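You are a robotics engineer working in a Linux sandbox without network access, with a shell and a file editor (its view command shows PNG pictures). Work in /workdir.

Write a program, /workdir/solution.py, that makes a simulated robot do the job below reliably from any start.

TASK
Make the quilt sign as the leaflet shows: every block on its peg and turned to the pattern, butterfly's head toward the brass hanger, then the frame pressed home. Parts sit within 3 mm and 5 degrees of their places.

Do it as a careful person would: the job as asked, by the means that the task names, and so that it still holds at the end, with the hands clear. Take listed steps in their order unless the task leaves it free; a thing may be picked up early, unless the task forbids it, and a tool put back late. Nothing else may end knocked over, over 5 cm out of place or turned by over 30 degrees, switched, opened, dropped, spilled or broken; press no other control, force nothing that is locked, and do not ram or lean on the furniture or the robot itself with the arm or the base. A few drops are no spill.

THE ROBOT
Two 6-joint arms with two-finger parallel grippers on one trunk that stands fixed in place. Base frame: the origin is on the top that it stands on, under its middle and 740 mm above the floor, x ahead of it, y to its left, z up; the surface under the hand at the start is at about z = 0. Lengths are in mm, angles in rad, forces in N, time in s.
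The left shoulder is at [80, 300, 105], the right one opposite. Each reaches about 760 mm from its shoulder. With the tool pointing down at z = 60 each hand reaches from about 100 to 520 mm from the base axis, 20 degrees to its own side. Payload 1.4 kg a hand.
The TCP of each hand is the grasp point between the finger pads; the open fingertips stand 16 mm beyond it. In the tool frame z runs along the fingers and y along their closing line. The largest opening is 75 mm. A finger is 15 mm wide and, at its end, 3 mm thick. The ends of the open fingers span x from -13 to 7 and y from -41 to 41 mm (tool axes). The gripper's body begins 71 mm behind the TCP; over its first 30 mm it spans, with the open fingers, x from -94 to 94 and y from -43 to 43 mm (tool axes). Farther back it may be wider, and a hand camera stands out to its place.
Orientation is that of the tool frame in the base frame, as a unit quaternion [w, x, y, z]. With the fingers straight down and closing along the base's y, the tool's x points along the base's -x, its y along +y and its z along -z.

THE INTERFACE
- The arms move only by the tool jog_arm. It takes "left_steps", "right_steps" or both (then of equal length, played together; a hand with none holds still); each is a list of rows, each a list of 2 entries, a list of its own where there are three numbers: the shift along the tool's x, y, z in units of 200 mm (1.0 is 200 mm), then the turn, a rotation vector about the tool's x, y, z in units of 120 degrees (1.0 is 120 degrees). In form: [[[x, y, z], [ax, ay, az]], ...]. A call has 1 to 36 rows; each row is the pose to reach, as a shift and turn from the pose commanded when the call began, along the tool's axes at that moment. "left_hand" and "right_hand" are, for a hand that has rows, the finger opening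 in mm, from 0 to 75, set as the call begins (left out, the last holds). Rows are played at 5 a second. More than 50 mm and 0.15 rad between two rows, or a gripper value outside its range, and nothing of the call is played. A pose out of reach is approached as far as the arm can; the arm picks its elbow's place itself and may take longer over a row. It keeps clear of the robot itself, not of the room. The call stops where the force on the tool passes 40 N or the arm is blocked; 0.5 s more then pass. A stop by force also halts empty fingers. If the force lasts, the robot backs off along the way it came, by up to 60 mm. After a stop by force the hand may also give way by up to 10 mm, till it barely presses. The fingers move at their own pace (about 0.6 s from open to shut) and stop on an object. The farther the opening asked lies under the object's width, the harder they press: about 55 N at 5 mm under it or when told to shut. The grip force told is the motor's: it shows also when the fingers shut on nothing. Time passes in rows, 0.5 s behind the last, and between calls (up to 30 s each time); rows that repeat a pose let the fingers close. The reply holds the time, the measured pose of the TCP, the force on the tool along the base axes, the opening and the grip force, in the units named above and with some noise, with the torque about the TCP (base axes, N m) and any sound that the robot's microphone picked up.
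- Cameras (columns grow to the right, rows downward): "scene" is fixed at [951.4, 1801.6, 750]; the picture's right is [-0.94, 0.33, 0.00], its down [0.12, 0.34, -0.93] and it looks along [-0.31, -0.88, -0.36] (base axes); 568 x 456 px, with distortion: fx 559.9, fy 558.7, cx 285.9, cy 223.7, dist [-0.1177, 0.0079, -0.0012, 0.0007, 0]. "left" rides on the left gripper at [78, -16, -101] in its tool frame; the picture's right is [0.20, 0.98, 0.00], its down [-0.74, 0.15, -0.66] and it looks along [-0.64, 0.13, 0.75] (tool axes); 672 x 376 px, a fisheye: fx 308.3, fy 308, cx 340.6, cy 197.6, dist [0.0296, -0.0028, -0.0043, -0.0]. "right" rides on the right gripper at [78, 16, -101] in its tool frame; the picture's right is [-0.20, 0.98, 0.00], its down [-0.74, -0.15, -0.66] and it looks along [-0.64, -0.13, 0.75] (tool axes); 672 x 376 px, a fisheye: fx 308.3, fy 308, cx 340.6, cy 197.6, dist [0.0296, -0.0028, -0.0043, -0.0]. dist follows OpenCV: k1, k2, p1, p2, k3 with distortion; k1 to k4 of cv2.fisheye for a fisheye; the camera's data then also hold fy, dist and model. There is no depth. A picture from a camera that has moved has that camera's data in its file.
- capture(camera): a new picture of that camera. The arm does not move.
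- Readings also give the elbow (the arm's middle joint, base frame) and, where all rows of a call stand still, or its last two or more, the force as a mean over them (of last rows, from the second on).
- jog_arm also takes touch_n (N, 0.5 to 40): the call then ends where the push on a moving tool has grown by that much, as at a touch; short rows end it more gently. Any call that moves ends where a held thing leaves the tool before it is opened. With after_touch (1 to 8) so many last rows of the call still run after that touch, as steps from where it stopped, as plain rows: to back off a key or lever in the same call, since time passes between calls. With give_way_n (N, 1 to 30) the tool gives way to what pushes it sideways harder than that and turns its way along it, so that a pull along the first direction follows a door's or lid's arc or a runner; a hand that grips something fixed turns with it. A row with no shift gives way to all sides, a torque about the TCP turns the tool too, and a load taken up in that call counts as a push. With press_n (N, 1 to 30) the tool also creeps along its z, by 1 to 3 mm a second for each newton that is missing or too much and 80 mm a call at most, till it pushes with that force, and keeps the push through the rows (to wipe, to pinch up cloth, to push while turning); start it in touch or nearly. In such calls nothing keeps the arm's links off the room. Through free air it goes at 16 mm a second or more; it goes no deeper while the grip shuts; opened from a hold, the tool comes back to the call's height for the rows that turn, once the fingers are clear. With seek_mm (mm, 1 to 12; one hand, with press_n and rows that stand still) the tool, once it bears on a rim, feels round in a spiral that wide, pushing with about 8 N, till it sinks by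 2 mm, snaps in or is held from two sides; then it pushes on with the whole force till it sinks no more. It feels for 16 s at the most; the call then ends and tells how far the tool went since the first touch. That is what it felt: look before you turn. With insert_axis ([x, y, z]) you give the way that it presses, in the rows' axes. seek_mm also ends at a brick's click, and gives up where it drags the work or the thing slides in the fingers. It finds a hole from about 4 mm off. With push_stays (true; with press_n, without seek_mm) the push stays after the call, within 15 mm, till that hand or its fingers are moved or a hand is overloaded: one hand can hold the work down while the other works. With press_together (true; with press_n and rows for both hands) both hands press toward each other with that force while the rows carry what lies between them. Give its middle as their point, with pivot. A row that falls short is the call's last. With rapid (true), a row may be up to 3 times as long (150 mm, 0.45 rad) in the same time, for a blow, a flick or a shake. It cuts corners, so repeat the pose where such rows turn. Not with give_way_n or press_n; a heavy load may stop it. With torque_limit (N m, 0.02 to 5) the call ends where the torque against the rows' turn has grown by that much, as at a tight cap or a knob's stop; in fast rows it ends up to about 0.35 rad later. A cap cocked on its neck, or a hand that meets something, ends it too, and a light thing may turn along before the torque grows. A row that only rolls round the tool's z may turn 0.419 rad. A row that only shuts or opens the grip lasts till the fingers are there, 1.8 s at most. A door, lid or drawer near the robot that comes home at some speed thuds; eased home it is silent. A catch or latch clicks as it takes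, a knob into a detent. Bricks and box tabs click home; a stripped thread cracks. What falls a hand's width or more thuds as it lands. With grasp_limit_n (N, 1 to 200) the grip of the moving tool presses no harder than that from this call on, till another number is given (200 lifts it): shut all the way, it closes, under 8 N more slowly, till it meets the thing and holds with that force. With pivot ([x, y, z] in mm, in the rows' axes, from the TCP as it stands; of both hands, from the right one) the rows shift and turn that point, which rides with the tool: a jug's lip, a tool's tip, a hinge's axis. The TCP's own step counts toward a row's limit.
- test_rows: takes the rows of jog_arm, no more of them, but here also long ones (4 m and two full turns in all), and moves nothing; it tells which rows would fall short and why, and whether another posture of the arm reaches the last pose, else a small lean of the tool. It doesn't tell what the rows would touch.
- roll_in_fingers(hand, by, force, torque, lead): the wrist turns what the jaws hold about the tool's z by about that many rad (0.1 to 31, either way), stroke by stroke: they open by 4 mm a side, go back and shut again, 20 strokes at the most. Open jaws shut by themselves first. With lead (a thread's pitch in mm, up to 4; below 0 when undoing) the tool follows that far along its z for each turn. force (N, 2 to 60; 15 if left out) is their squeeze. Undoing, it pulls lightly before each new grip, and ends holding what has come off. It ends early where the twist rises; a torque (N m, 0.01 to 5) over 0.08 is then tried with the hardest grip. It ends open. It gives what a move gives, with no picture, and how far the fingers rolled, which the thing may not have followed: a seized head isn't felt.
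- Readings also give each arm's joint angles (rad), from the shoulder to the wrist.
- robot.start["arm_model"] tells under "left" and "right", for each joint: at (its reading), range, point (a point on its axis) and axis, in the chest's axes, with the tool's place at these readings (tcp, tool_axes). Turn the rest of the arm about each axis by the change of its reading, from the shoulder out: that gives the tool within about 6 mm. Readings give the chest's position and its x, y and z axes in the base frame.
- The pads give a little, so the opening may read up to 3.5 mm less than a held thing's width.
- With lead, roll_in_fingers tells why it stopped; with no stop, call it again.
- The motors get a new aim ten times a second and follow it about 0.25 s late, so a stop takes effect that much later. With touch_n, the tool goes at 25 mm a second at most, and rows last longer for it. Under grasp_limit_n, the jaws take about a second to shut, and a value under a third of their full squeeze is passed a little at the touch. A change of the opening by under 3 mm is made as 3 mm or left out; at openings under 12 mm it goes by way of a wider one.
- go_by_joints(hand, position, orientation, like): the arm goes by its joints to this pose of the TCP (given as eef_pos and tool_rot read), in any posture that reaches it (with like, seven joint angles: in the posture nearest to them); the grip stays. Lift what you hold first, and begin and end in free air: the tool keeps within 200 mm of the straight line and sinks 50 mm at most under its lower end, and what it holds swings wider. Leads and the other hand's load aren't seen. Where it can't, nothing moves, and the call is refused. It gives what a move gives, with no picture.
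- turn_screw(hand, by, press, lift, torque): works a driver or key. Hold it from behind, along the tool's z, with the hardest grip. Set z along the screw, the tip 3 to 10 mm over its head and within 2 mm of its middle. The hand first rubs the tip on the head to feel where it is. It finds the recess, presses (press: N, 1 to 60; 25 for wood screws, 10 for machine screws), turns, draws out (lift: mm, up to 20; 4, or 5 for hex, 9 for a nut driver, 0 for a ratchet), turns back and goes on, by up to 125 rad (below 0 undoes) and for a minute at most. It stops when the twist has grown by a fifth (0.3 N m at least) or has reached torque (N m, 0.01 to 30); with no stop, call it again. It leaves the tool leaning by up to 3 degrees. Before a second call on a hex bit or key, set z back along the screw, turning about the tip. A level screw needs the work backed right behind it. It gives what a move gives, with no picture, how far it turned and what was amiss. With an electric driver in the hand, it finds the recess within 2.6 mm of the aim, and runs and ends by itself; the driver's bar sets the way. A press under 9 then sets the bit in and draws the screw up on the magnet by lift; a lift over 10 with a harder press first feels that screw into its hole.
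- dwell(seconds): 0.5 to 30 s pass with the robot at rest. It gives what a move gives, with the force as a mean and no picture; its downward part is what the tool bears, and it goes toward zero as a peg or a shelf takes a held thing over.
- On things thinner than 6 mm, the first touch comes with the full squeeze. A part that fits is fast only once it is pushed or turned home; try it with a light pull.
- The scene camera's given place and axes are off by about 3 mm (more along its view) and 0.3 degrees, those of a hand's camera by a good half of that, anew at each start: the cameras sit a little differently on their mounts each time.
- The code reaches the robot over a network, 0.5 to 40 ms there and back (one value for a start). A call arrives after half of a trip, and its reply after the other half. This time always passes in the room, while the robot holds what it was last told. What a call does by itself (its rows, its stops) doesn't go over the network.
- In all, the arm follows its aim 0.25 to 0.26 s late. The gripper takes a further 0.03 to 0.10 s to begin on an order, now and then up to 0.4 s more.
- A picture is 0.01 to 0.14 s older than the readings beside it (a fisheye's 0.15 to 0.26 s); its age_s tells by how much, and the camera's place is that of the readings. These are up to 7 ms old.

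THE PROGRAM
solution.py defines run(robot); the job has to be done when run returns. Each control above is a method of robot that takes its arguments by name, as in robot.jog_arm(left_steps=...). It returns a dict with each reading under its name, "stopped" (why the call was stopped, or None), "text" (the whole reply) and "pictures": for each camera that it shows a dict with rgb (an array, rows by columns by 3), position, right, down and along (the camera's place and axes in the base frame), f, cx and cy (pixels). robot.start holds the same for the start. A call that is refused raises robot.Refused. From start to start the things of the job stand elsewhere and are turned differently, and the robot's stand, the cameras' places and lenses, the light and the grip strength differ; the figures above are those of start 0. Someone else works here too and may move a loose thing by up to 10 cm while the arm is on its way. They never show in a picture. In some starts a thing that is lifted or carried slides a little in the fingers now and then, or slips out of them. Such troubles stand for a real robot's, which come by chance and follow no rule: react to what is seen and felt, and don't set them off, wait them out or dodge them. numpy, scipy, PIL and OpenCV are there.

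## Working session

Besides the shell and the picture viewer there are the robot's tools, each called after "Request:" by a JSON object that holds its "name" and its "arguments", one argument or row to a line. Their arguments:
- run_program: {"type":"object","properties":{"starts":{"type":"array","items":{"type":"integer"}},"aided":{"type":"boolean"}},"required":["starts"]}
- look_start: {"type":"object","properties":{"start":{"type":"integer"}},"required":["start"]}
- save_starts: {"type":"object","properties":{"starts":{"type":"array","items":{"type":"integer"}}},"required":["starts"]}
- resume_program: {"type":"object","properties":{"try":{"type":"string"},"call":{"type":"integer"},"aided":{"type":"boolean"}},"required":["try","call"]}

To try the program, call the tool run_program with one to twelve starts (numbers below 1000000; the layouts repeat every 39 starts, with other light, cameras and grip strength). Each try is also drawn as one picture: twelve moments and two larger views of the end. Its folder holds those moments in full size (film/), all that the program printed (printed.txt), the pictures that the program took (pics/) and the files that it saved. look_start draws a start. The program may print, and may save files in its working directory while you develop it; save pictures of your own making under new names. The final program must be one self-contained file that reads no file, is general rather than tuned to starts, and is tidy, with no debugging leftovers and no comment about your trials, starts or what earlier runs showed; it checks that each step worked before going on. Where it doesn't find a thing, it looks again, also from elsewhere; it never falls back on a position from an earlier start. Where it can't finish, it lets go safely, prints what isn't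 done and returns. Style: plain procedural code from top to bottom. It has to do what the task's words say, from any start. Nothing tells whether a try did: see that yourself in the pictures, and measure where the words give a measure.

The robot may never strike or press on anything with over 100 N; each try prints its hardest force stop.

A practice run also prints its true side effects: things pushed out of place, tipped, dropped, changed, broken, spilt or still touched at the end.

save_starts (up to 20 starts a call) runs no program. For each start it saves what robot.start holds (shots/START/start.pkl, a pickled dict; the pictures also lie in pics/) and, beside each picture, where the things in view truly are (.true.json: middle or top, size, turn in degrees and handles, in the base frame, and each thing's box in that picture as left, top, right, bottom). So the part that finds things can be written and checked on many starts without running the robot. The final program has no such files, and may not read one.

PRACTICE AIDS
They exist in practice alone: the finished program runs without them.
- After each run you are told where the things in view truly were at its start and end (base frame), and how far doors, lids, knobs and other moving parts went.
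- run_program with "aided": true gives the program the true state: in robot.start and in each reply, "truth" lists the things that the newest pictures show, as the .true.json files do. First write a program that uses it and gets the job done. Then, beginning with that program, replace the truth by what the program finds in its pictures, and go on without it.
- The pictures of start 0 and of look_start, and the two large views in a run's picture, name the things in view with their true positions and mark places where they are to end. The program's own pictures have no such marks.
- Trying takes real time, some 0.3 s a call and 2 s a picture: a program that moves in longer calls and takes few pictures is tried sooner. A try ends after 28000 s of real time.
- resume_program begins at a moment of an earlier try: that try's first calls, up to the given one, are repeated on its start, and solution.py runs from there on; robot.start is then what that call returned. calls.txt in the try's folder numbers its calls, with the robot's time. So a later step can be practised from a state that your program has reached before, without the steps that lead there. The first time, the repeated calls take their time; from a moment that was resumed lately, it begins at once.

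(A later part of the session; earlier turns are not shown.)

View /workdir/v/a.png

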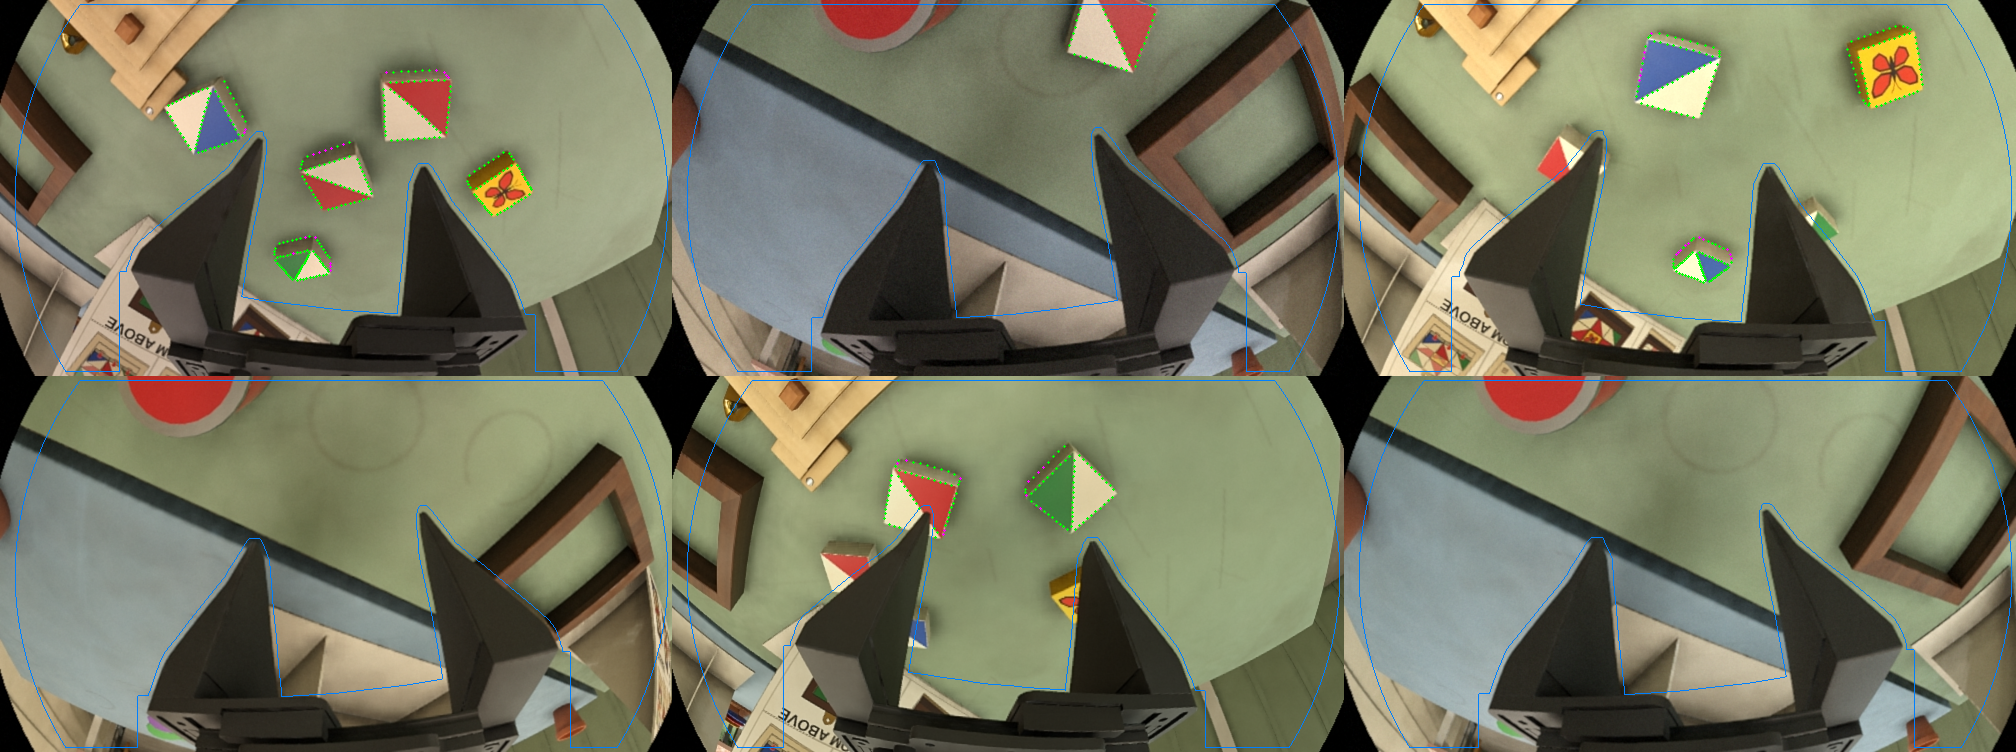

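Request:
{"name": "run_program", "arguments": {
  "starts": [0,6,12,13,39],
  "aided": true
}}

```text
start 0: the program ran to its end; ended at 82 s after 72 calls; force stops 0; side effects: none; picture: runs/006_start0/film.png
truly, at the start (base frame, mm): blue quilt block middle [269.0, 356.0, 10.0], turned -164.0 degrees; red quilt block middle [396.0, 350.0, 10.0], turned 106.0 degrees; green quilt block middle [601.0, 285.0, 10.0], turned -148.0 degrees; red quilt block middle [85.0, 94.0, 10.0], turned -2.0 degrees; butterfly block middle [455.0, 459.0, 10.0], turned 55.0 degrees; red quilt block middle [364.0, -226.0, 10.0], turned 65.0 degrees; green quilt block middle [174.0, -35.0, 10.0], turned -100.0 degrees; red quilt block middle [475.0, 305.0, 10.0], turned -60.0 degrees; blue quilt block middle [430.0, 192.0, 10.0], turned 26.0 degrees; quilt sign frame middle [472.0, -86.0, 17.0], turned -142.0 degrees; red enamel paint can middle [304.0, -346.0, 37.0], turned -136.0 degrees; quilt sign board middle [298.0, 127.0, 14.0], turned -135.0 degrees; blue enamel paint can middle [223.0, -400.0, 37.0], turned -148.0 degrees; green enamel paint can middle [173.0, -484.0, 37.0], turned -119.0 degrees; daisy spinner leaflet middle [743.0, -319.0, 133.0], turned 45.0 degrees; quilt sign leaflet middle [792.0, 160.0, 133.0], turned -140.0 degrees
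truly, at the end (base frame, mm): blue quilt block middle [269.0, 356.0, 10.0], turned -164.0 degrees; red quilt block middle [396.0, 350.0, 10.0], turned 106.0 degrees; green quilt block middle [601.0, 285.0, 10.0], turned -148.0 degrees; red quilt block middle [85.0, 94.0, 10.0], turned -2.0 degrees; butterfly block middle [455.0, 459.0, 10.0], turned 55.0 degrees; red quilt block middle [364.0, -226.0, 10.0], turned 65.0 degrees; green quilt block middle [174.0, -35.0, 10.0], turned -100.0 degrees; red quilt block middle [475.0, 305.0, 10.0], turned -60.0 degrees; blue quilt block middle [430.0, 192.0, 10.0], turned 26.0 degrees; quilt sign frame middle [472.0, -86.0, 17.0], turned -142.0 degrees; red enamel paint can middle [304.0, -346.0, 37.0], turned -136.0 degrees; blue enamel paint can middle [223.0, -400.0, 37.0], turned -148.0 degrees; green enamel paint can middle [173.0, -484.0, 37.0], turned -119.0 degrees; quilt sign board middle [298.0, 127.0, 14.0], turned -135.0 degrees; clay pot middle [297.0, -693.0, 55.0], turned 45.0 degrees
-1.0] gap 75.0 0.0 q [1.122, 0.319, 0.0, 1.447, 1.412, 1.822, 1.754] None []
jog t 57.2 p [258.3  63.5  87.6] err [-2.77 -2.84  4.46] rot [-0.12  0.31 -0.12] F [-2.8, -4.2, -1.2] gap 75.0 0.0 q [1.072, 0.559, 0.0, 1.236, 1.314, 1.827, 1.429] None []
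jog t 58.9 p [185.5  87.6 114. ] err [-1.83 -0.89 -4.29] rot [-0.81  0.63 -0.51] F [0.4, 2.8, 0.9] gap 75.0 0.1 q [1.325, 0.449, 0.0, 1.307, 1.23, 1.967, 1.154] None []
jog t 60.6 p [170.6  29.9  81.3] err [-0.2   3.31  1.81] rot [ 0.29 -0.76 -0.37] F [0.6, 2.9, 0.7] gap 75.0 0.1 q [1.168, 0.415, 0.0, 1.494, 1.223, 1.581, 0.724] None []
solution.py:55: RuntimeWarning: invalid value encountered in arccos
  q2=np.arctan2(r,z)-np.arccos((264**2+d*d-l2*l2)/(2*264*d)); q3=np.pi-np.arccos((264**2+l2*l2-d*d)/(2*264*l2))+np.arctan2(60,245)
jog t 62.5 p [255.  -41.4 103.7] err [ 2.3   1.97 -6.81] rot [-0.94  0.02 -0.17] F [0.0, 0.3, -2.4] gap 75.0 0.1 q [0.874, 0.367, 0.0, 1.477, 1.312, 1.583, 0.428] None []
jog t 64.3 p [309.9  -8.9 122. ] err [-1.91  2.93 -2.21] rot [-0.65  0.95 -0.05] F [1.7, 3.6, 1.8] gap 75.0 0.1 q [0.873, 0.211, 0.0, 1.613, 0.906, 1.639, 0.164] None []
jog t 66.4 p [204.5 -11.4 114.9] err [ 2.53 -1.73  2.86] rot [ 0.43 -0.96 -0.76] F [-0.8, -4.3, -1.9] gap 75.0 0.2 q [1.131, 0.351, 0.0, 1.45, 1.328, 1.583, -0.131] None []
jog t 68.5 p [314.7  27.7  89.6] err [-3.14 -3.73  2.96] rot [-0.72 -0.05 -0.29] F [-3.3, -3.7, -1.5] gap 75.0 0.0 q [0.913, 0.504, 0.0, 1.316, 1.098, 1.463, -0.456] None []
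jog t 70.8 p [160.5  15.3 114.7] err [ 0.48  2.76 -5.7 ] rot [ 0.18  0.29 -0.74] F [1.5, 3.6, 0.0] gap 75.0 0.1 q [1.346, 0.351, 0.0, 1.452, 1.337, 1.567, -0.696] None []
jog t 72.6 p [257.8   3.  112.5] err [-1.16  1.56 -0.52] rot [ 0.75 -0.3  -0.21] F [-2.3, -4.3, -2.0] gap 75.0 0.1 q [1.094, 0.422, 0.0, 1.361, 1.344, 1.571, -1.0] None []
jog t 74.1 p [301.1 -15.8  72.8] err [ 1.38  0.37 -2.52] rot [-1.07  0.35 -0.19] F [2.6, 2.6, 0.9] gap 75.0 0.0 q [0.869, 0.403, 0.0, 1.525, 1.192, 1.319, -1.419] None []
jog t 75.8 p [238.1 -12.2 107.8] err [ 2.    4.27 -2.02] rot [ 0.63  0.23 -0.75] F [2.1, 2.1, 0.7] gap 75.0 0.0 q [1.145, 0.232, 0.0, 1.634, 1.269, 1.564, -1.602] None []
jog t 79.2 p [183.6 -77.5 147.3] err [ 1.89  4.13 -2.7 ] rot [0.26 0.02 0.73] F [0.7, 2.9, 1.8] gap 75.0 0.0 q [1.063, 0.099, 0.0, 1.63, 1.408, 1.569, -0.01] None []
jog t 82.3 p [ 300.7 -340.6  160.6] err [ 0.7 -0.6  0.6] rot [-0.46 -0.57 -0.23] F [-3.0, 1.7, -2.7] gap 75.0 0.1 q [-0.138, 0.056, 0.0, 1.625, 1.45, 1.578, -0.136] None []

start 6: the program ran to its end; ended at 84 s after 72 calls; force stops 0; side effects: none; picture: runs/006_start6/film.png
truly, at the start (base frame, mm): blue quilt block middle [473.0, 144.0, 10.0], turned 78.0 degrees; red quilt block middle [127.0, 115.0, 10.0], turned -41.0 degrees; green quilt block middle [389.0, 152.0, 10.0], turned -59.0 degrees; red quilt block middle [355.0, -379.0, 10.0], turned 20.0 degrees; red quilt block middle [307.0, -199.0, 10.0], turned -88.0 degrees; green quilt block middle [409.0, -189.0, 10.0], turned 15.0 degrees; red quilt block middle [332.0, 339.0, 10.0], turned -54.0 degrees; blue quilt block middle [461.0, 245.0, 10.0], turned 55.0 degrees; quilt sign frame middle [608.0, -39.0, 17.0], turned -1.0 degrees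; quilt sign leaflet middle [647.0, 368.0, 133.0], turned -91.0 degrees; red enamel paint can middle [660.0, -330.0, 37.0], turned -91.0 degrees; blue enamel paint can middle [640.0, -425.0, 37.0], turned -103.0 degrees; quilt sign board middle [321.0, 0.0, 14.0], turned -90.0 degrees; green enamel paint can middle [665.0, -520.0, 37.0], turned -74.0 degrees
truly, at the end (base frame, mm): blue quilt block middle [473.0, 144.0, 10.0], turned 78.0 degrees; red quilt block middle [127.0, 115.0, 10.0], turned -41.0 degrees; green quilt block middle [389.0, 152.0, 10.0], turned -59.0 degrees; red quilt block middle [355.0, -379.0, 10.0], turned 20.0 degrees; butterfly block middle [206.0, 143.0, 10.0], turned 72.0 degrees; red quilt block middle [307.0, -199.0, 10.0], turned -88.0 degrees; green quilt block middle [409.0, -189.0, 10.0], turned 15.0 degrees; red quilt block middle [332.0, 339.0, 10.0], turned -54.0 degrees; blue quilt block middle [461.0, 245.0, 10.0], turned 55.0 degrees; quilt sign frame middle [608.0, -39.0, 17.0], turned -1.0 degrees; quilt sign leaflet middle [647.0, 368.0, 133.0], turned -91.0 degrees; quilt sign board middle [321.0, 0.0, 14.0], turned -90.0 degrees; blue enamel paint can middle [640.0, -425.0, 37.0], turned -103.0 degrees; red enamel paint can middle [660.0, -330.0, 37.0], turned -91.0 degrees; green enamel paint can middle [665.0, -520.0, 37.0], turned -74.0 degrees
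.1, -1.0, -0.5] gap 75.0 0.2 q [0.471, 0.005, 0.0, 1.819, 1.33, 1.564, -0.38] None []
jog t 56.8 p [310.6  -8.1  85.1] err [-0.55 -0.61  1.96] rot [ 0.85 -0.01  0.12] F [-2.0, -3.0, -1.7] gap 75.0 0.0 q [0.857, 0.447, 0.0, 1.414, 1.318, 1.817, 1.745] None []
jog t 58.6 p [248.5  26.4 110. ] err [ 0.06  0.48 -8.29] rot [-0.64  0.76 -0.75] F [0.3, 0.3, -1.4] gap 75.0 0.2 q [1.124, 0.405, 0.0, 1.382, 1.346, 1.998, 1.513] None []
jog t 60.3 p [220.4 -31.3  76.8] err [ 1.18 -0.22 -2.69] rot [-0.81 -0.08 -0.21] F [2.0, 4.4, 1.4] gap 75.0 0.0 q [0.92, 0.262, 0.0, 1.719, 1.171, 1.581, 0.998] None []
jog t 62.3 p [ 276.9 -111.1  103.1] err [-0.19 -1.21 -7.41] rot [-1.14  0.27  0.  ] F [-1.2, 0.0, -1.1] gap 75.0 0.1 q [0.625, 0.199, 0.0, 1.693, 1.264, 1.583, 0.698] None []
jog t 64.5 p [281.2  29.3  93. ] err [ 2.7  -1.28  2.5 ] rot [ 0.45 -0.83 -0.77] F [-3.8, -3.7, -1.8] gap 75.0 0.1 q [0.935, 0.658, 0.0, 1.075, 1.396, 1.578, 0.436] None []
jog t 66.6 p [339.8 -89.  121.2] err [-0.12  0.35 -3.01] rot [-0.51  0.61 -0.09] F [2.8, 2.6, 0.6] gap 75.0 0.1 q [0.661, 0.079, 0.0, 1.77, 0.876, 1.644, 0.161] None []
jog t 68.8 p [239.5 -73.2 112.8] err [ 0.66 -2.54  0.76] rot [ 0.04 -0.51 -0.47] F [-2.9, -6.6, -3.7] gap 75.0 0.1 q [0.925, 0.225, 0.0, 1.621, 1.288, 1.578, -0.133] None []
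jog t 70.7 p [352.4 -52.1  88.3] err [-3.48 -2.4   1.66] rot [-0.51 -0.11 -0.32] F [-3.0, -1.5, -0.2] gap 75.0 0.0 q [0.707, 0.368, 0.0, 1.517, 1.026, 1.463, -0.456] None []
jog t 73.0 p [206.8 -40.6 116.3] err [ 0.54  2.29 -4.1 ] rot [ 0.09  0.5  -0.61] F [1.6, 2.0, -0.2] gap 75.0 0.0 q [1.145, 0.227, 0.0, 1.604, 1.312, 1.562, -0.691] None []
jog t 74.8 p [289.9 -68.7 113.6] err [-3.89  0.07  0.58] rot [ 0.41 -0.02 -0.02] F [-2.5, -1.7, -1.7] gap 75.0 0.1 q [0.899, 0.288, 0.0, 1.539, 1.309, 1.566, -0.991] None []
jog t 76.4 p [327.6 -92.1  73.2] err [ 0.07 -0.56 -2.12] rot [-0.79 -0.04 -0.22] F [2.3, 2.6, 0.9] gap 75.0 0.1 q [0.665, 0.265, 0.0, 1.707, 1.138, 1.323, -1.417] None []
jog t 78.1 p [270.5 -79.2 107.4] err [ 2.13  3.01 -2.42] rot [ 0.75  0.49 -0.71] F [1.4, 2.2, 0.3] gap 75.0 0.1 q [0.946, 0.106, 0.0, 1.78, 1.248, 1.557, -1.593] None []
jog t 81.5 p [ 223.5 -109.5  144.5] err [-0.59  1.89 -5.5 ] rot [-0.23  0.78  0.57] F [0.2, 0.1, -1.6] gap 75.0 0.0 q [0.859, 0.101, 0.0, 1.644, 1.408, 1.564, -0.005] None []
jog t 84.2 p [ 300.6 -339.9  159.2] err [ 0.6  0.1 -0.8] rot [-0.46 -0.57 -0.23] F [-1.7, 0.5, -1.3] gap 75.0 0.1 q [-0.136, 0.054, 0.0, 1.632, 1.443, 1.578, -0.133] None []

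start 12: the program ran to its end; ended at 83 s after 72 calls; force stops 0; side effects: none; picture: runs/006_start12/film.png
truly, at the start (base frame, mm): blue quilt block middle [354.0, 254.0, 10.0], turned -19.0 degrees; red quilt block middle [190.0, 125.0, 10.0], turned -66.0 degrees; green quilt block middle [255.0, 308.0, 10.0], turned -89.0 degrees; red quilt block middle [407.0, -318.0, 10.0], turned 56.0 degrees; butterfly block middle [228.0, 222.0, 10.0], turned -86.0 degrees; red quilt block middle [316.0, -293.0, 10.0], turned -40.0 degrees; green quilt block middle [602.0, -279.0, 10.0], turned -126.0 degrees; red quilt block middle [451.0, 202.0, 10.0], turned -48.0 degrees; blue quilt block middle [295.0, 160.0, 10.0], turned 177.0 degrees; quilt sign frame middle [566.0, -51.0, 17.0], turned 68.0 degrees; quilt sign leaflet middle [645.0, 374.0, 133.0], turned -84.0 degrees; quilt sign board middle [321.0, -50.0, 14.0], turned -90.0 degrees; red enamel paint can middle [660.0, -380.0, 37.0], turned -91.0 degrees; blue enamel paint can middle [640.0, -475.0, 37.0], turned -103.0 degrees; green enamel paint can middle [665.0, -570.0, 37.0], turned -74.0 degrees
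truly, at the end (base frame, mm): blue quilt block middle [354.0, 254.0, 10.0], turned -19.0 degrees; red quilt block middle [190.0, 125.0, 10.0], turned -66.0 degrees; green quilt block middle [255.0, 308.0, 10.0], turned -89.0 degrees; red quilt block middle [407.0, -318.0, 10.0], turned 56.0 degrees; butterfly block middle [228.0, 222.0, 10.0], turned -86.0 degrees; red quilt block middle [316.0, -293.0, 10.0], turned -40.0 degrees; green quilt block middle [602.0, -279.0, 10.0], turned -126.0 degrees; red quilt block middle [451.0, 202.0, 10.0], turned -48.0 degrees; blue quilt block middle [295.0, 160.0, 10.0], turned 177.0 degrees; quilt sign frame middle [566.0, -51.0, 17.0], turned 68.0 degrees; quilt sign board middle [321.0, -50.0, 14.0], turned -90.0 degrees; quilt sign leaflet middle [645.0, 374.0, 133.0], turned -84.0 degrees; red enamel paint can middle [660.0, -380.0, 37.0], turned -91.0 degrees; blue enamel paint can middle [640.0, -475.0, 37.0], turned -103.0 degrees; green enamel paint can middle [665.0, -570.0, 37.0], turned -74.0 degrees
2.9, -1.4, -0.7] gap 75.1 0.1 q [0.483, -0.049, 0.0, 1.857, 1.347, 1.567, -0.4] None []
jog t 56.4 p [282.2 -23.8  91.4] err [-2.78 -4.89  0.9 ] rot [-0.07  0.41  0.16] F [-1.5, -3.4, -0.1] gap 75.1 0.0 q [0.766, 0.311, 0.0, 1.6, 1.239, 1.566, 1.613] None []
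jog t 57.8 p [294.3 -30.9 129.4] err [-1.38  2.18  1.4 ] rot [ 0.48 -0.38 -0.35] F [-3.3, -1.8, -1.7] gap 75.1 0.0 q [0.733, 0.353, 0.0, 1.393, 1.388, 1.569, 1.319] None []
jog t 59.8 p [ 326.1 -131.6  122.6] err [-0.99  3.1  -1.61] rot [ 0.16  0.7  -0.11] F [1.5, 3.0, 0.9] gap 75.1 0.1 q [0.649, 0.079, 0.0, 1.744, 1.164, 1.967, 1.176] None []
jog t 61.9 p [ 239.  -113.5  114.3] err [4.86 0.77 2.26] rot [ 0.47 -1.37 -0.82] F [0.6, 0.2, 1.9] gap 75.1 0.0 q [0.703, 0.052, 0.0, 1.812, 1.257, 1.581, 0.693] None []
jog t 63.9 p [250.6   5.1 125.7] err [1.34 0.16 2.  ] rot [ 0.23 -0.41 -0.77] F [-0.4, -0.1, 0.4] gap 75.1 0.0 q [0.962, 0.499, 0.0, 1.192, 1.44, 1.574, 0.436] None []
jog t 66.0 p [345.1 -96.2  84.8] err [-2.62  2.19 -1.84] rot [-0.21  0.94 -0.29] F [3.0, 2.7, 1.9] gap 75.1 0.0 q [0.618, 0.246, 0.0, 1.693, 0.958, 1.609, 0.168] None []
jog t 68.2 p [208.9 -87.7 114.7] err [ 0.59 -0.73 -5.7 ] rot [-0.89  0.12 -0.65] F [0.7, -1.0, -1.2] gap 75.1 0.0 q [0.984, 0.131, 0.0, 1.73, 1.295, 1.578, -0.124] None []
jog t 70.0 p [ 283.2 -115.4  113.8] err [-2.65 -1.41  0.78] rot [-0.32  0.07 -0.  ] F [-2.2, -1.4, -1.0] gap 75.1 0.1 q [0.754, 0.223, 0.0, 1.621, 1.3, 1.576, -0.41] None []
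jog t 71.5 p [ 313.8 -135.5   73.1] err [-1.07  0.77 -2.22] rot [-0.65  0.44 -0.33] F [2.5, 2.0, -0.2] gap 75.1 0.0 q [0.578, 0.093, 0.0, 1.918, 0.956, 1.393, -0.766] None []
jog t 73.3 p [ 260.  -125.6  104.7] err [ 0.04  0.22 -5.12] rot [ 0.19  0.43 -0.47] F [-0.2, -1.0, -1.7] gap 75.1 0.1 q [0.848, 0.065, 0.0, 1.838, 1.241, 1.562, -0.969] None []
jog t 75.0 p [323.9 -77.5 111.2] err [-2.25  1.88  0.24] rot [ 0.7  -0.39 -0.3 ] F [-3.7, -1.5, -1.8] gap 75.1 0.1 q [0.822, 0.305, 0.0, 1.525, 1.297, 1.567, -1.293] None []
jog t 77.0 p [247.  -18.8 116.2] err [ 2.37  3.36 -3.37] rot [ 0.41  0.27 -0.77] F [2.3, 3.3, 0.9] gap 75.1 0.1 q [1.11, 0.23, 0.0, 1.6, 1.306, 1.564, -1.604] None []
jog t 80.8 p [ 242.7 -124.3  149.2] err [ 2.16  2.77 -0.8 ] rot [ 0.19 -0.17  0.75] F [0.6, 0.8, -1.2] gap 75.1 0.0 q [0.768, 0.096, 0.0, 1.628, 1.414, 1.571, -0.01] None []
jog t 83.3 p [ 299.5 -339.4  159.6] err [-0.5  0.6 -0.4] rot [-0.57 -0.46 -0.23] F [-1.8, 1.7, -1.9] gap 75.1 0.1 q [-0.133, 0.051, 0.0, 1.634, 1.447, 1.581, -0.129] None []

start 13: the program ran to its end; ended at 83 s after 72 calls; force stops 0; side effects: none; picture: runs/006_start13/film.png
truly, at the start (base frame, mm): blue quilt block middle [532.0, -23.0, 10.0], turned 50.0 degrees; red quilt block middle [132.0, 149.0, 10.0], turned -12.0 degrees; green quilt block middle [348.0, 235.0, 10.0], turned -32.0 degrees; red quilt block middle [349.0, -272.0, 10.0], turned -169.0 degrees; butterfly block middle [341.0, 87.0, 10.0], turned 1.0 degrees; red quilt block middle [430.0, -210.0, 10.0], turned -61.0 degrees; green quilt block middle [457.0, -322.0, 10.0], turned -98.0 degrees; red quilt block middle [477.0, 90.0, 10.0], turned -1.0 degrees; blue quilt block middle [368.0, 347.0, 10.0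], turned 60.0 degrees; quilt sign frame middle [622.0, -206.0, 17.0], turned -179.0 degrees; quilt sign leaflet middle [637.0, 279.0, 133.0], turned -90.0 degrees; quilt sign board middle [321.0, -50.0, 14.0], turned -90.0 degrees; red enamel paint can middle [660.0, -380.0, 37.0], turned -91.0 degrees; blue enamel paint can middle [640.0, -475.0, 37.0], turned -103.0 degrees; green enamel paint can middle [665.0, -570.0, 37.0], turned -74.0 degrees
truly, at the end (base frame, mm): blue quilt block middle [532.0, -23.0, 10.0], turned 50.0 degrees; red quilt block middle [132.0, 149.0, 10.0], turned -12.0 degrees; green quilt block middle [348.0, 235.0, 10.0], turned -32.0 degrees; red quilt block middle [349.0, -272.0, 10.0], turned -169.0 degrees; butterfly block middle [341.0, 87.0, 10.0], turned 1.0 degrees; red quilt block middle [430.0, -210.0, 10.0], turned -61.0 degrees; green quilt block middle [457.0, -322.0, 10.0], turned -98.0 degrees; red quilt block middle [477.0, 90.0, 10.0], turned -1.0 degrees; blue quilt block middle [368.0, 347.0, 10.0], turned 60.0 degrees; quilt sign frame middle [622.0, -206.0, 17.0], turned -179.0 degrees; quilt sign board middle [321.0, -50.0, 14.0], turned -90.0 degrees; quilt sign leaflet middle [637.0, 279.0, 133.0], turned -90.0 degrees; red enamel paint can middle [660.0, -380.0, 37.0], turned -91.0 degrees; blue enamel paint can middle [640.0, -475.0, 37.0], turned -103.0 degrees; green enamel paint can middle [665.0, -570.0, 37.0], turned -74.0 degrees
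 -0.8, -1.3] gap 74.9 0.1 q [0.48, -0.049, 0.0, 1.85, 1.356, 1.567, -0.401] None []
jog t 56.0 p [280.5 -22.6  92.2] err [-4.48 -3.69  1.7 ] rot [-0.13  0.82  0.26] F [-2.5, -3.7, -0.6] gap 74.9 0.0 q [0.771, 0.312, 0.0, 1.595, 1.246, 1.564, 1.616] None []
jog t 57.3 p [294.9 -30.5 129.4] err [-0.78  2.58  1.4 ] rot [ 0.59 -0.42 -0.09] F [-2.7, -2.1, -2.1] gap 74.9 0.1 q [0.733, 0.354, 0.0, 1.389, 1.388, 1.567, 1.316] None []
jog t 59.2 p [ 325.2 -133.1  122.7] err [-1.89  1.6  -1.51] rot [0.   0.74 0.08] F [1.3, 1.8, 1.5] gap 74.9 0.0 q [0.648, 0.073, 0.0, 1.749, 1.164, 1.969, 1.169] None []
jog t 61.4 p [ 239.9 -114.4  113.9] err [ 5.76 -0.13  1.86] rot [ 0.36 -1.37 -0.47] F [1.2, 0.8, 0.6] gap 74.9 0.0 q [0.702, 0.052, 0.0, 1.812, 1.255, 1.583, 0.686] None []
jog t 63.3 p [252.6   4.7 126.2] err [ 3.34 -0.24  2.5 ] rot [ 0.29 -0.63 -0.74] F [-3.4, -3.7, -2.0] gap 74.9 0.1 q [0.958, 0.501, 0.0, 1.189, 1.44, 1.576, 0.431] None []
jog t 65.5 p [347.4 -97.   84.7] err [-0.32  1.39 -1.94] rot [-0.62  0.94  0.14] F [1.1, 2.0, 1.5] gap 74.9 0.1 q [0.614, 0.257, 0.0, 1.679, 0.967, 1.611, 0.155] None []
jog t 67.6 p [213.5 -86.7 116.3] err [ 5.19  0.27 -4.1 ] rot [-0.29 -0.18 -0.75] F [0.1, 0.8, -0.9] gap 74.9 0.0 q [0.972, 0.133, 0.0, 1.719, 1.293, 1.576, -0.136] None []
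jog t 69.3 p [ 285.6 -112.7  114.2] err [-0.25  1.29  1.18] rot [ 0.16 -0.45 -0.26] F [-3.6, -2.2, -1.4] gap 74.9 0.1 q [0.754, 0.227, 0.0, 1.614, 1.295, 1.574, -0.407] None []
jog t 70.9 p [ 315.1 -134.7   74.3] err [ 0.23  1.57 -1.02] rot [-1.06  0.55 -0.23] F [3.0, 2.9, 1.1] gap 74.9 0.1 q [0.579, 0.101, 0.0, 1.904, 0.967, 1.396, -0.766] None []
jog t 72.6 p [ 258.  -125.9  105. ] err [-1.96 -0.08 -4.82] rot [-0.4  0.6 -0.4] F [-0.1, -1.5, -2.2] gap 74.9 0.0 q [0.855, 0.07, 0.0, 1.834, 1.251, 1.567, -0.965] None []
jog t 74.3 p [325.3 -79.3 111.4] err [-0.85  0.08  0.44] rot [ 0.69 -0.65 -0.3 ] F [-1.5, -1.8, -1.9] gap 74.9 0.1 q [0.817, 0.3, 0.0, 1.532, 1.293, 1.569, -1.297] None []
jog t 76.3 p [248.7 -20.3 115.3] err [ 4.07  1.86 -4.27] rot [ 0.02  0.11 -0.63] F [0.9, 2.4, 1.1] gap 74.9 0.0 q [1.107, 0.232, 0.0, 1.604, 1.306, 1.569, -1.613] None []
jog t 80.0 p [ 244.1 -123.4  147.7] err [ 3.56  3.67 -2.3 ] rot [ 0.23 -0.28  0.43] F [1.1, 2.0, 1.7] gap 74.9 0.1 q [0.766, 0.099, 0.0, 1.63, 1.405, 1.571, -0.007] None []
jog t 82.5 p [ 301.7 -340.4  160.3] err [ 1.7 -0.4  0.3] rot [-0.23 -0.57 -0.23] F [-2.9, 1.0, -2.2] gap 74.9 0.0 q [-0.14, 0.061, 0.0, 1.621, 1.449, 1.574, -0.136] None []

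start 39: the program ran to its end; ended at 83 s after 72 calls; force stops 0; side effects: none; picture: runs/006_start39/film.png
truly, at the start (base frame, mm): blue quilt block middle [269.0, 356.0, 10.0], turned -164.0 degrees; red quilt block middle [396.0, 350.0, 10.0], turned 106.0 degrees; green quilt block middle [601.0, 285.0, 10.0], turned -148.0 degrees; red quilt block middle [85.0, 94.0, 10.0], turned -2.0 degrees; butterfly block middle [455.0, 459.0, 10.0], turned 55.0 degrees; red quilt block middle [364.0, -226.0, 10.0], turned 65.0 degrees; green quilt block middle [174.0, -35.0, 10.0], turned -100.0 degrees; red quilt block middle [475.0, 305.0, 10.0], turned -60.0 degrees; blue quilt block middle [430.0, 192.0, 10.0], turned 26.0 degrees; quilt sign frame middle [472.0, -86.0, 17.0], turned -142.0 degrees; red enamel paint can middle [304.0, -346.0, 37.0], turned -136.0 degrees; quilt sign board middle [298.0, 127.0, 14.0], turned -135.0 degrees; blue enamel paint can middle [223.0, -400.0, 37.0], turned -148.0 degrees; green enamel paint can middle [173.0, -484.0, 37.0], turned -119.0 degrees; daisy spinner leaflet middle [743.0, -319.0, 133.0], turned 45.0 degrees; quilt sign leaflet middle [792.0, 160.0, 133.0], turned -140.0 degrees
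truly, at the end (base frame, mm): blue quilt block middle [269.0, 356.0, 10.0], turned -164.0 degrees; red quilt block middle [396.0, 350.0, 10.0], turned 106.0 degrees; green quilt block middle [601.0, 285.0, 10.0], turned -148.0 degrees; red quilt block middle [85.0, 94.0, 10.0], turned -2.0 degrees; butterfly block middle [455.0, 459.0, 10.0], turned 55.0 degrees; red quilt block middle [364.0, -226.0, 10.0], turned 65.0 degrees; green quilt block middle [174.0, -35.0, 10.0], turned -100.0 degrees; red quilt block middle [475.0, 305.0, 10.0], turned -60.0 degrees; blue quilt block middle [430.0, 192.0, 10.0], turned 26.0 degrees; quilt sign frame middle [472.0, -86.0, 17.0], turned -142.0 degrees; red enamel paint can middle [304.0, -346.0, 37.0], turned -136.0 degrees; blue enamel paint can middle [223.0, -400.0, 37.0], turned -148.0 degrees; green enamel paint can middle [173.0, -484.0, 37.0], turned -119.0 degrees; quilt sign board middle [298.0, 127.0, 14.0], turned -135.0 degrees; clay pot middle [297.0, -693.0, 55.0], turned 45.0 degrees
-1.8] gap 74.9 0.1 q [1.115, 0.312, 0.0, 1.452, 1.405, 1.819, 1.745] None []
jog t 57.6 p [257.   65.3  86.1] err [-4.07 -1.04  2.96] rot [ 0.17  0.01 -0.09] F [-2.1, -3.7, -0.8] gap 74.9 0.0 q [1.077, 0.555, 0.0, 1.244, 1.302, 1.827, 1.433] None []
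jog t 59.4 p [186.4  87.3 113.8] err [-0.93 -1.19 -4.49] rot [-0.93  0.98 -0.65] F [0.4, 3.3, 1.4] gap 74.9 0.1 q [1.319, 0.452, 0.0, 1.302, 1.236, 1.962, 1.154] None []
jog t 61.1 p [172.4  29.7  79.7] err [1.6  3.11 0.21] rot [ 0.4  -0.73 -0.26] F [0.3, 2.4, 1.3] gap 74.9 0.0 q [1.162, 0.415, 0.0, 1.499, 1.216, 1.578, 0.717] None []
solution.py:55: RuntimeWarning: invalid value encountered in arccos
  q2=np.arctan2(r,z)-np.arccos((264**2+d*d-l2*l2)/(2*264*d)); q3=np.pi-np.arccos((264**2+l2*l2-d*d)/(2*264*l2))+np.arctan2(60,245)
jog t 63.0 p [253.1 -43.5 101.3] err [ 0.4  -0.13 -9.21] rot [-1.08  0.1  -0.39] F [0.3, 0.9, -2.4] gap 74.9 0.1 q [0.874, 0.358, 0.0, 1.497, 1.302, 1.58, 0.429] None []
jog t 64.8 p [309.4 -10.1 120.5] err [-2.41  1.73 -3.71] rot [-0.44  1.03 -0.  ] F [0.7, 1.9, 0.2] gap 74.9 0.1 q [0.871, 0.206, 0.0, 1.627, 0.897, 1.637, 0.166] None []
jog t 66.9 p [203.2 -10.7 113. ] err [ 1.23 -1.03  0.96] rot [ 0.36 -0.87 -0.69] F [-0.3, -4.3, -1.9] gap 74.9 0.0 q [1.133, 0.353, 0.0, 1.454, 1.323, 1.581, -0.129] None []
jog t 69.1 p [314.   27.6  89. ] err [-3.84 -3.83  2.36] rot [-0.67 -0.32 -0.16] F [-2.6, -2.7, 0.0] gap 74.9 0.0 q [0.915, 0.499, 0.0, 1.326, 1.089, 1.464, -0.457] None []
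jog t 71.4 p [159.9  15.6 116. ] err [-0.12  3.06 -4.4 ] rot [-0.02  0.41 -0.74] F [0.4, 2.3, -0.1] gap 74.9 0.1 q [1.347, 0.356, 0.0, 1.44, 1.347, 1.564, -0.695] None []
jog t 73.2 p [257.2   2.  113.6] err [-1.76  0.56  0.58] rot [ 0.57  0.07 -0.37] F [-2.3, -4.2, -2.4] gap 74.9 0.1 q [1.093, 0.422, 0.0, 1.354, 1.354, 1.566, -0.998] None []
jog t 74.7 p [299.6 -17.7  70.8] err [-0.12 -1.53 -4.52] rot [-1.12  0.27 -0.35] F [2.7, 2.7, 0.7] gap 74.9 0.0 q [0.869, 0.394, 0.0, 1.545, 1.182, 1.321, -1.415] None []
jog t 76.5 p [237.9 -12.3 106.1] err [ 1.8   4.17 -3.72] rot [ 0.13  0.09 -0.75] F [2.0, 3.2, 1.0] gap 74.9 0.1 q [1.145, 0.237, 0.0, 1.634, 1.271, 1.567, -1.602] None []
jog t 79.8 p [183.4 -77.4 147.3] err [ 1.69  4.23 -2.7 ] rot [0.26 0.02 0.73] F [0.6, 1.4, 0.9] gap 74.9 0.2 q [1.065, 0.099, 0.0, 1.632, 1.407, 1.567, -0.01] None []
jog t 83.2 p [ 299.7 -339.6  160.1] err [-0.3  0.4  0.1] rot [-0.34 -0.34  0.23] F [-4.6, 1.3, -4.7] gap 74.9 0.0 q [-0.136, 0.054, 0.0, 1.628, 1.452, 1.576, -0.14] None []
```

```bash
cd /workdir && ls -la . src dev runs && cat src/a_geom.py
```

```text
.:
total 64
drwxr-xr-x  9 agent agent 4096 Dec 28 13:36 .
drwxr-xr-x 22 root  root  4096 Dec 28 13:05 ..
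drwxr-xr-x  2 agent agent 4096 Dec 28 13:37 dev
-rw-r--r--  1 agent agent  912 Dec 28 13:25 kin.py
-rw-r--r--  1 agent agent  748 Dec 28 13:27 mont.py
drwxr-xr-x  2 agent agent 4096 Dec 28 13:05 pics
drwxr-xr-x 10 agent agent 4096 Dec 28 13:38 runs
drwxr-xr-x 42 agent agent 4096 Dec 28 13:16 shots
-rw-r--r--  1 agent agent 4853 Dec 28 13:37 solution.py
drwxr-xr-x  2 agent agent 4096 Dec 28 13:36 src
drwxr-xr-x  3 agent agent 4096 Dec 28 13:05 start0
-rw-r--r--  1 agent agent  693 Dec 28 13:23 tools_lay.py
-rw-r--r--  1 agent agent  931 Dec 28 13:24 tools_leaf.py
-rw-r--r--  1 agent agent  366 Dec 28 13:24 tools_m.py
drwxr-xr-x  2 agent agent 4096 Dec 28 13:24 v

dev:
total 7520
drwxr-xr-x 2 agent agent    4096 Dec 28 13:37 .
drwxr-xr-x 9 agent agent    4096 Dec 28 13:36 ..
-rw-r--r-- 1 agent agent    1480 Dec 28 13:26 base0.py
-rw-r--r-- 1 agent agent 7629535 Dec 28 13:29 cal1.pkl
-rw-r--r-- 1 agent agent    1569 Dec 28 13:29 cal1.py
-rw-r--r-- 1 agent agent    3664 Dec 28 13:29 cal2.py
-rw-r--r-- 1 agent agent    1368 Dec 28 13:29 cam.py
-rw-r--r-- 1 agent agent    1029 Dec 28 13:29 chroma.py
-rw-r--r-- 1 agent agent    1272 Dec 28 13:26 e1.py
-rw-r--r-- 1 agent agent    1195 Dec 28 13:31 e2.py
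-rw-r--r-- 1 agent agent    1397 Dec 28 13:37 e3.py
-rw-r--r-- 1 agent agent    1007 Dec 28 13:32 fing.py
-rw-r--r-- 1 agent agent    3381 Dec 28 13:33 fing2.py
-rw-r--r-- 1 agent agent    1326 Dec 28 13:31 kin0.py
-rw-r--r-- 1 agent agent    1100 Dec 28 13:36 lib.py
-rw-r--r-- 1 agent agent     650 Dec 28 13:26 logwrap.py
-rw-r--r-- 1 agent agent    1329 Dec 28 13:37 t_blocks.py
-rw-r--r-- 1 agent agent     576 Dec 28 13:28 util.py

runs:
total 40
drwxr-xr-x 10 agent agent 4096 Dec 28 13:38 .
drwxr-xr-x  9 agent agent 4096 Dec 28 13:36 ..
drwxr-xr-x  3 agent agent 4096 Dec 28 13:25 003_start32
drwxr-xr-x  4 agent agent 4096 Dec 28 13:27 004_start0
drwxr-xr-x  4 agent agent 4096 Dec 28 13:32 005_start0
drwxr-xr-x  4 agent agent 4096 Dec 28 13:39 006_start0
drwxr-xr-x  4 agent agent 4096 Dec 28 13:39 006_start12
drwxr-xr-x  4 agent agent 4096 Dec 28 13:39 006_start13
drwxr-xr-x  4 agent agent 4096 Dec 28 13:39 006_start39
drwxr-xr-x  4 agent agent 4096 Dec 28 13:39 006_start6

src:
total 32
drwxr-xr-x 2 agent agent  4096 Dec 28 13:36 .
drwxr-xr-x 9 agent agent  4096 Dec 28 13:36 ..
-rw-r--r-- 1 agent agent  3416 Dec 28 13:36 a_geom.py
-rw-r--r-- 1 agent agent 17833 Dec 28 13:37 b_vision.py
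import cv2
import numpy as np
from scipy import ndimage
from scipy.spatial.transform import Rotation

DEG = np.pi / 180
QUARTER = np.pi / 2
HANDS = ("left", "right")
SIDE = {"left": 1, "right": -1}

# The parts, in mm. A block's frame lies in the middle of its underside, with the painted corner
# toward (+x, +y) or the butterfly's head toward +y. The board's +y points at the hanger.
BLOCK_HALF, BLOCK_TOP = 24.0, 20.0
BOARD_HALF, RIM_TOP, FIELD_HALF, FIELD_TOP = 92.8, 11.7, 75.0, 17.0
PITCH, PEG_HALF, PEG_TIP_HALF, PEG_SHOULDER, PEG_TOP = 49.0, 8.0, 5.5, 25.1, 28.0
FRAME_HALF, FRAME_INNER, FRAME_TOP = 93.0, 75.0, 35.0
SIGN_TOP = FIELD_TOP + BLOCK_TOP

# The leaflet's friendship star, row by row from the hanger: (column, row) -> (kind, quarter turns).
PATTERN = {(-1, 1): ("blue", 1), (0, 1): ("red", 2), (1, 1): ("green", 0),
           (-1, 0): ("red", 3), (0, 0): ("butterfly", 0), (1, 0): ("red", 1),
           (-1, -1): ("green", 2), (0, -1): ("red", 0), (1, -1): ("blue", 3)}

# The left hand in its tool frame; the right one is its mirror image.
TIP = np.array([-2.0, 0.0, 16.0])
CAMERA_AT = np.array([77.7, -16.1, -101.8])
CAMERA_AXES = np.array([[0.2028, 0.9792, 0.0], [-0.7385, 0.1530, -0.6566], [-0.6430, 0.1332, 0.7542]]).T
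FINGER_OUTLINES = np.array([
    [[6.85, -24.18, -63.36], [9.26, -23.59, -56.91], [7.13, -6.93, -14.47], [9.02, -1.93, 12.7],
     [2.85, -0.45, 16.06], [-12.12, 0.3, 7.52], [-60.69, -2.89, -46.92]],
    [[5.62, 22.9, -69.78], [6.69, 21.67, -48.36], [6.42, 7.17, -13.07], [6.27, 2.35, 14.3],
     [4.53, 0.52, 16.11], [-6.46, -0.53, 13.27], [-48.95, 2.07, -33.82]]])


# ---------------------------------------------------------------- rigid motions

def turn(axis, angle):
    """Rotation matrices about x, y or z (0, 1 or 2) for an angle or an array of angles."""
    angle = np.asarray(angle, float)
    i, j = (axis + 1) % 3, (axis + 2) % 3
    R = np.zeros(angle.shape + (3, 3))
    R[..., axis, axis] = 1
    R[..., i, i] = R[..., j, j] = np.cos(angle)
    R[..., j, i] = np.sin(angle)
    R[..., i, j] = -np.sin(angle)
    return R


def pose(R, p):
    R, p = np.asarray(R, float), np.asarray(p, float)
    T = np.zeros(np.broadcast_shapes(R.shape[:-2], p.shape[:-1]) + (4, 4))
    T[..., :3, :3], T[..., :3, 3], T[..., 3, 3] = R, p, 1
    return T


def flat(x, y, z, yaw=0.0):
    return pose(turn(2, yaw), [x, y, z])


def inverse(T):
    return np.linalg.inv(T)


def apply(T, points):
    return np.asarray(points, float) @ T[:3, :3].T + T[:3, 3]


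def from_step(step):
    return pose(Rotation.from_rotvec(step[3:]).as_matrix(), step[:3])


def to_step(T):
    return np.r_[T[:3, 3], Rotation.from_matrix(T[:3, :3]).as_rotvec()]


def yaw_of(T):
    return np.arctan2(T[1, 0] - T[0, 1], T[0, 0] + T[1, 1])


def lean_of(T):
    return np.arccos(np.clip(T[2, 2], -1, 1))


def levelled(T, z=0.0):
    return flat(T[0, 3], T[1, 3], z, yaw_of(T))


def wrap(angle, period=2 * np.pi):
    return (angle + period / 2) % period - period / 2


def apart(A, B):
    return np.hypot(*(A[:2, 3] - B[:2, 3]))


def spread(across, up, lean_deg, yaw_deg):
    """The information matrix of a pose that is known to within these standard deviations."""
    return np.diag(1 / np.array([across, across, up, lean_deg * DEG, lean_deg * DEG, yaw_deg * DEG]) ** 2)


def slot_pose(slot):
    return flat(slot[0] * PITCH, slot[1] * PITCH, FIELD_TOP, PATTERN[slot][1] * QUARTER)
```

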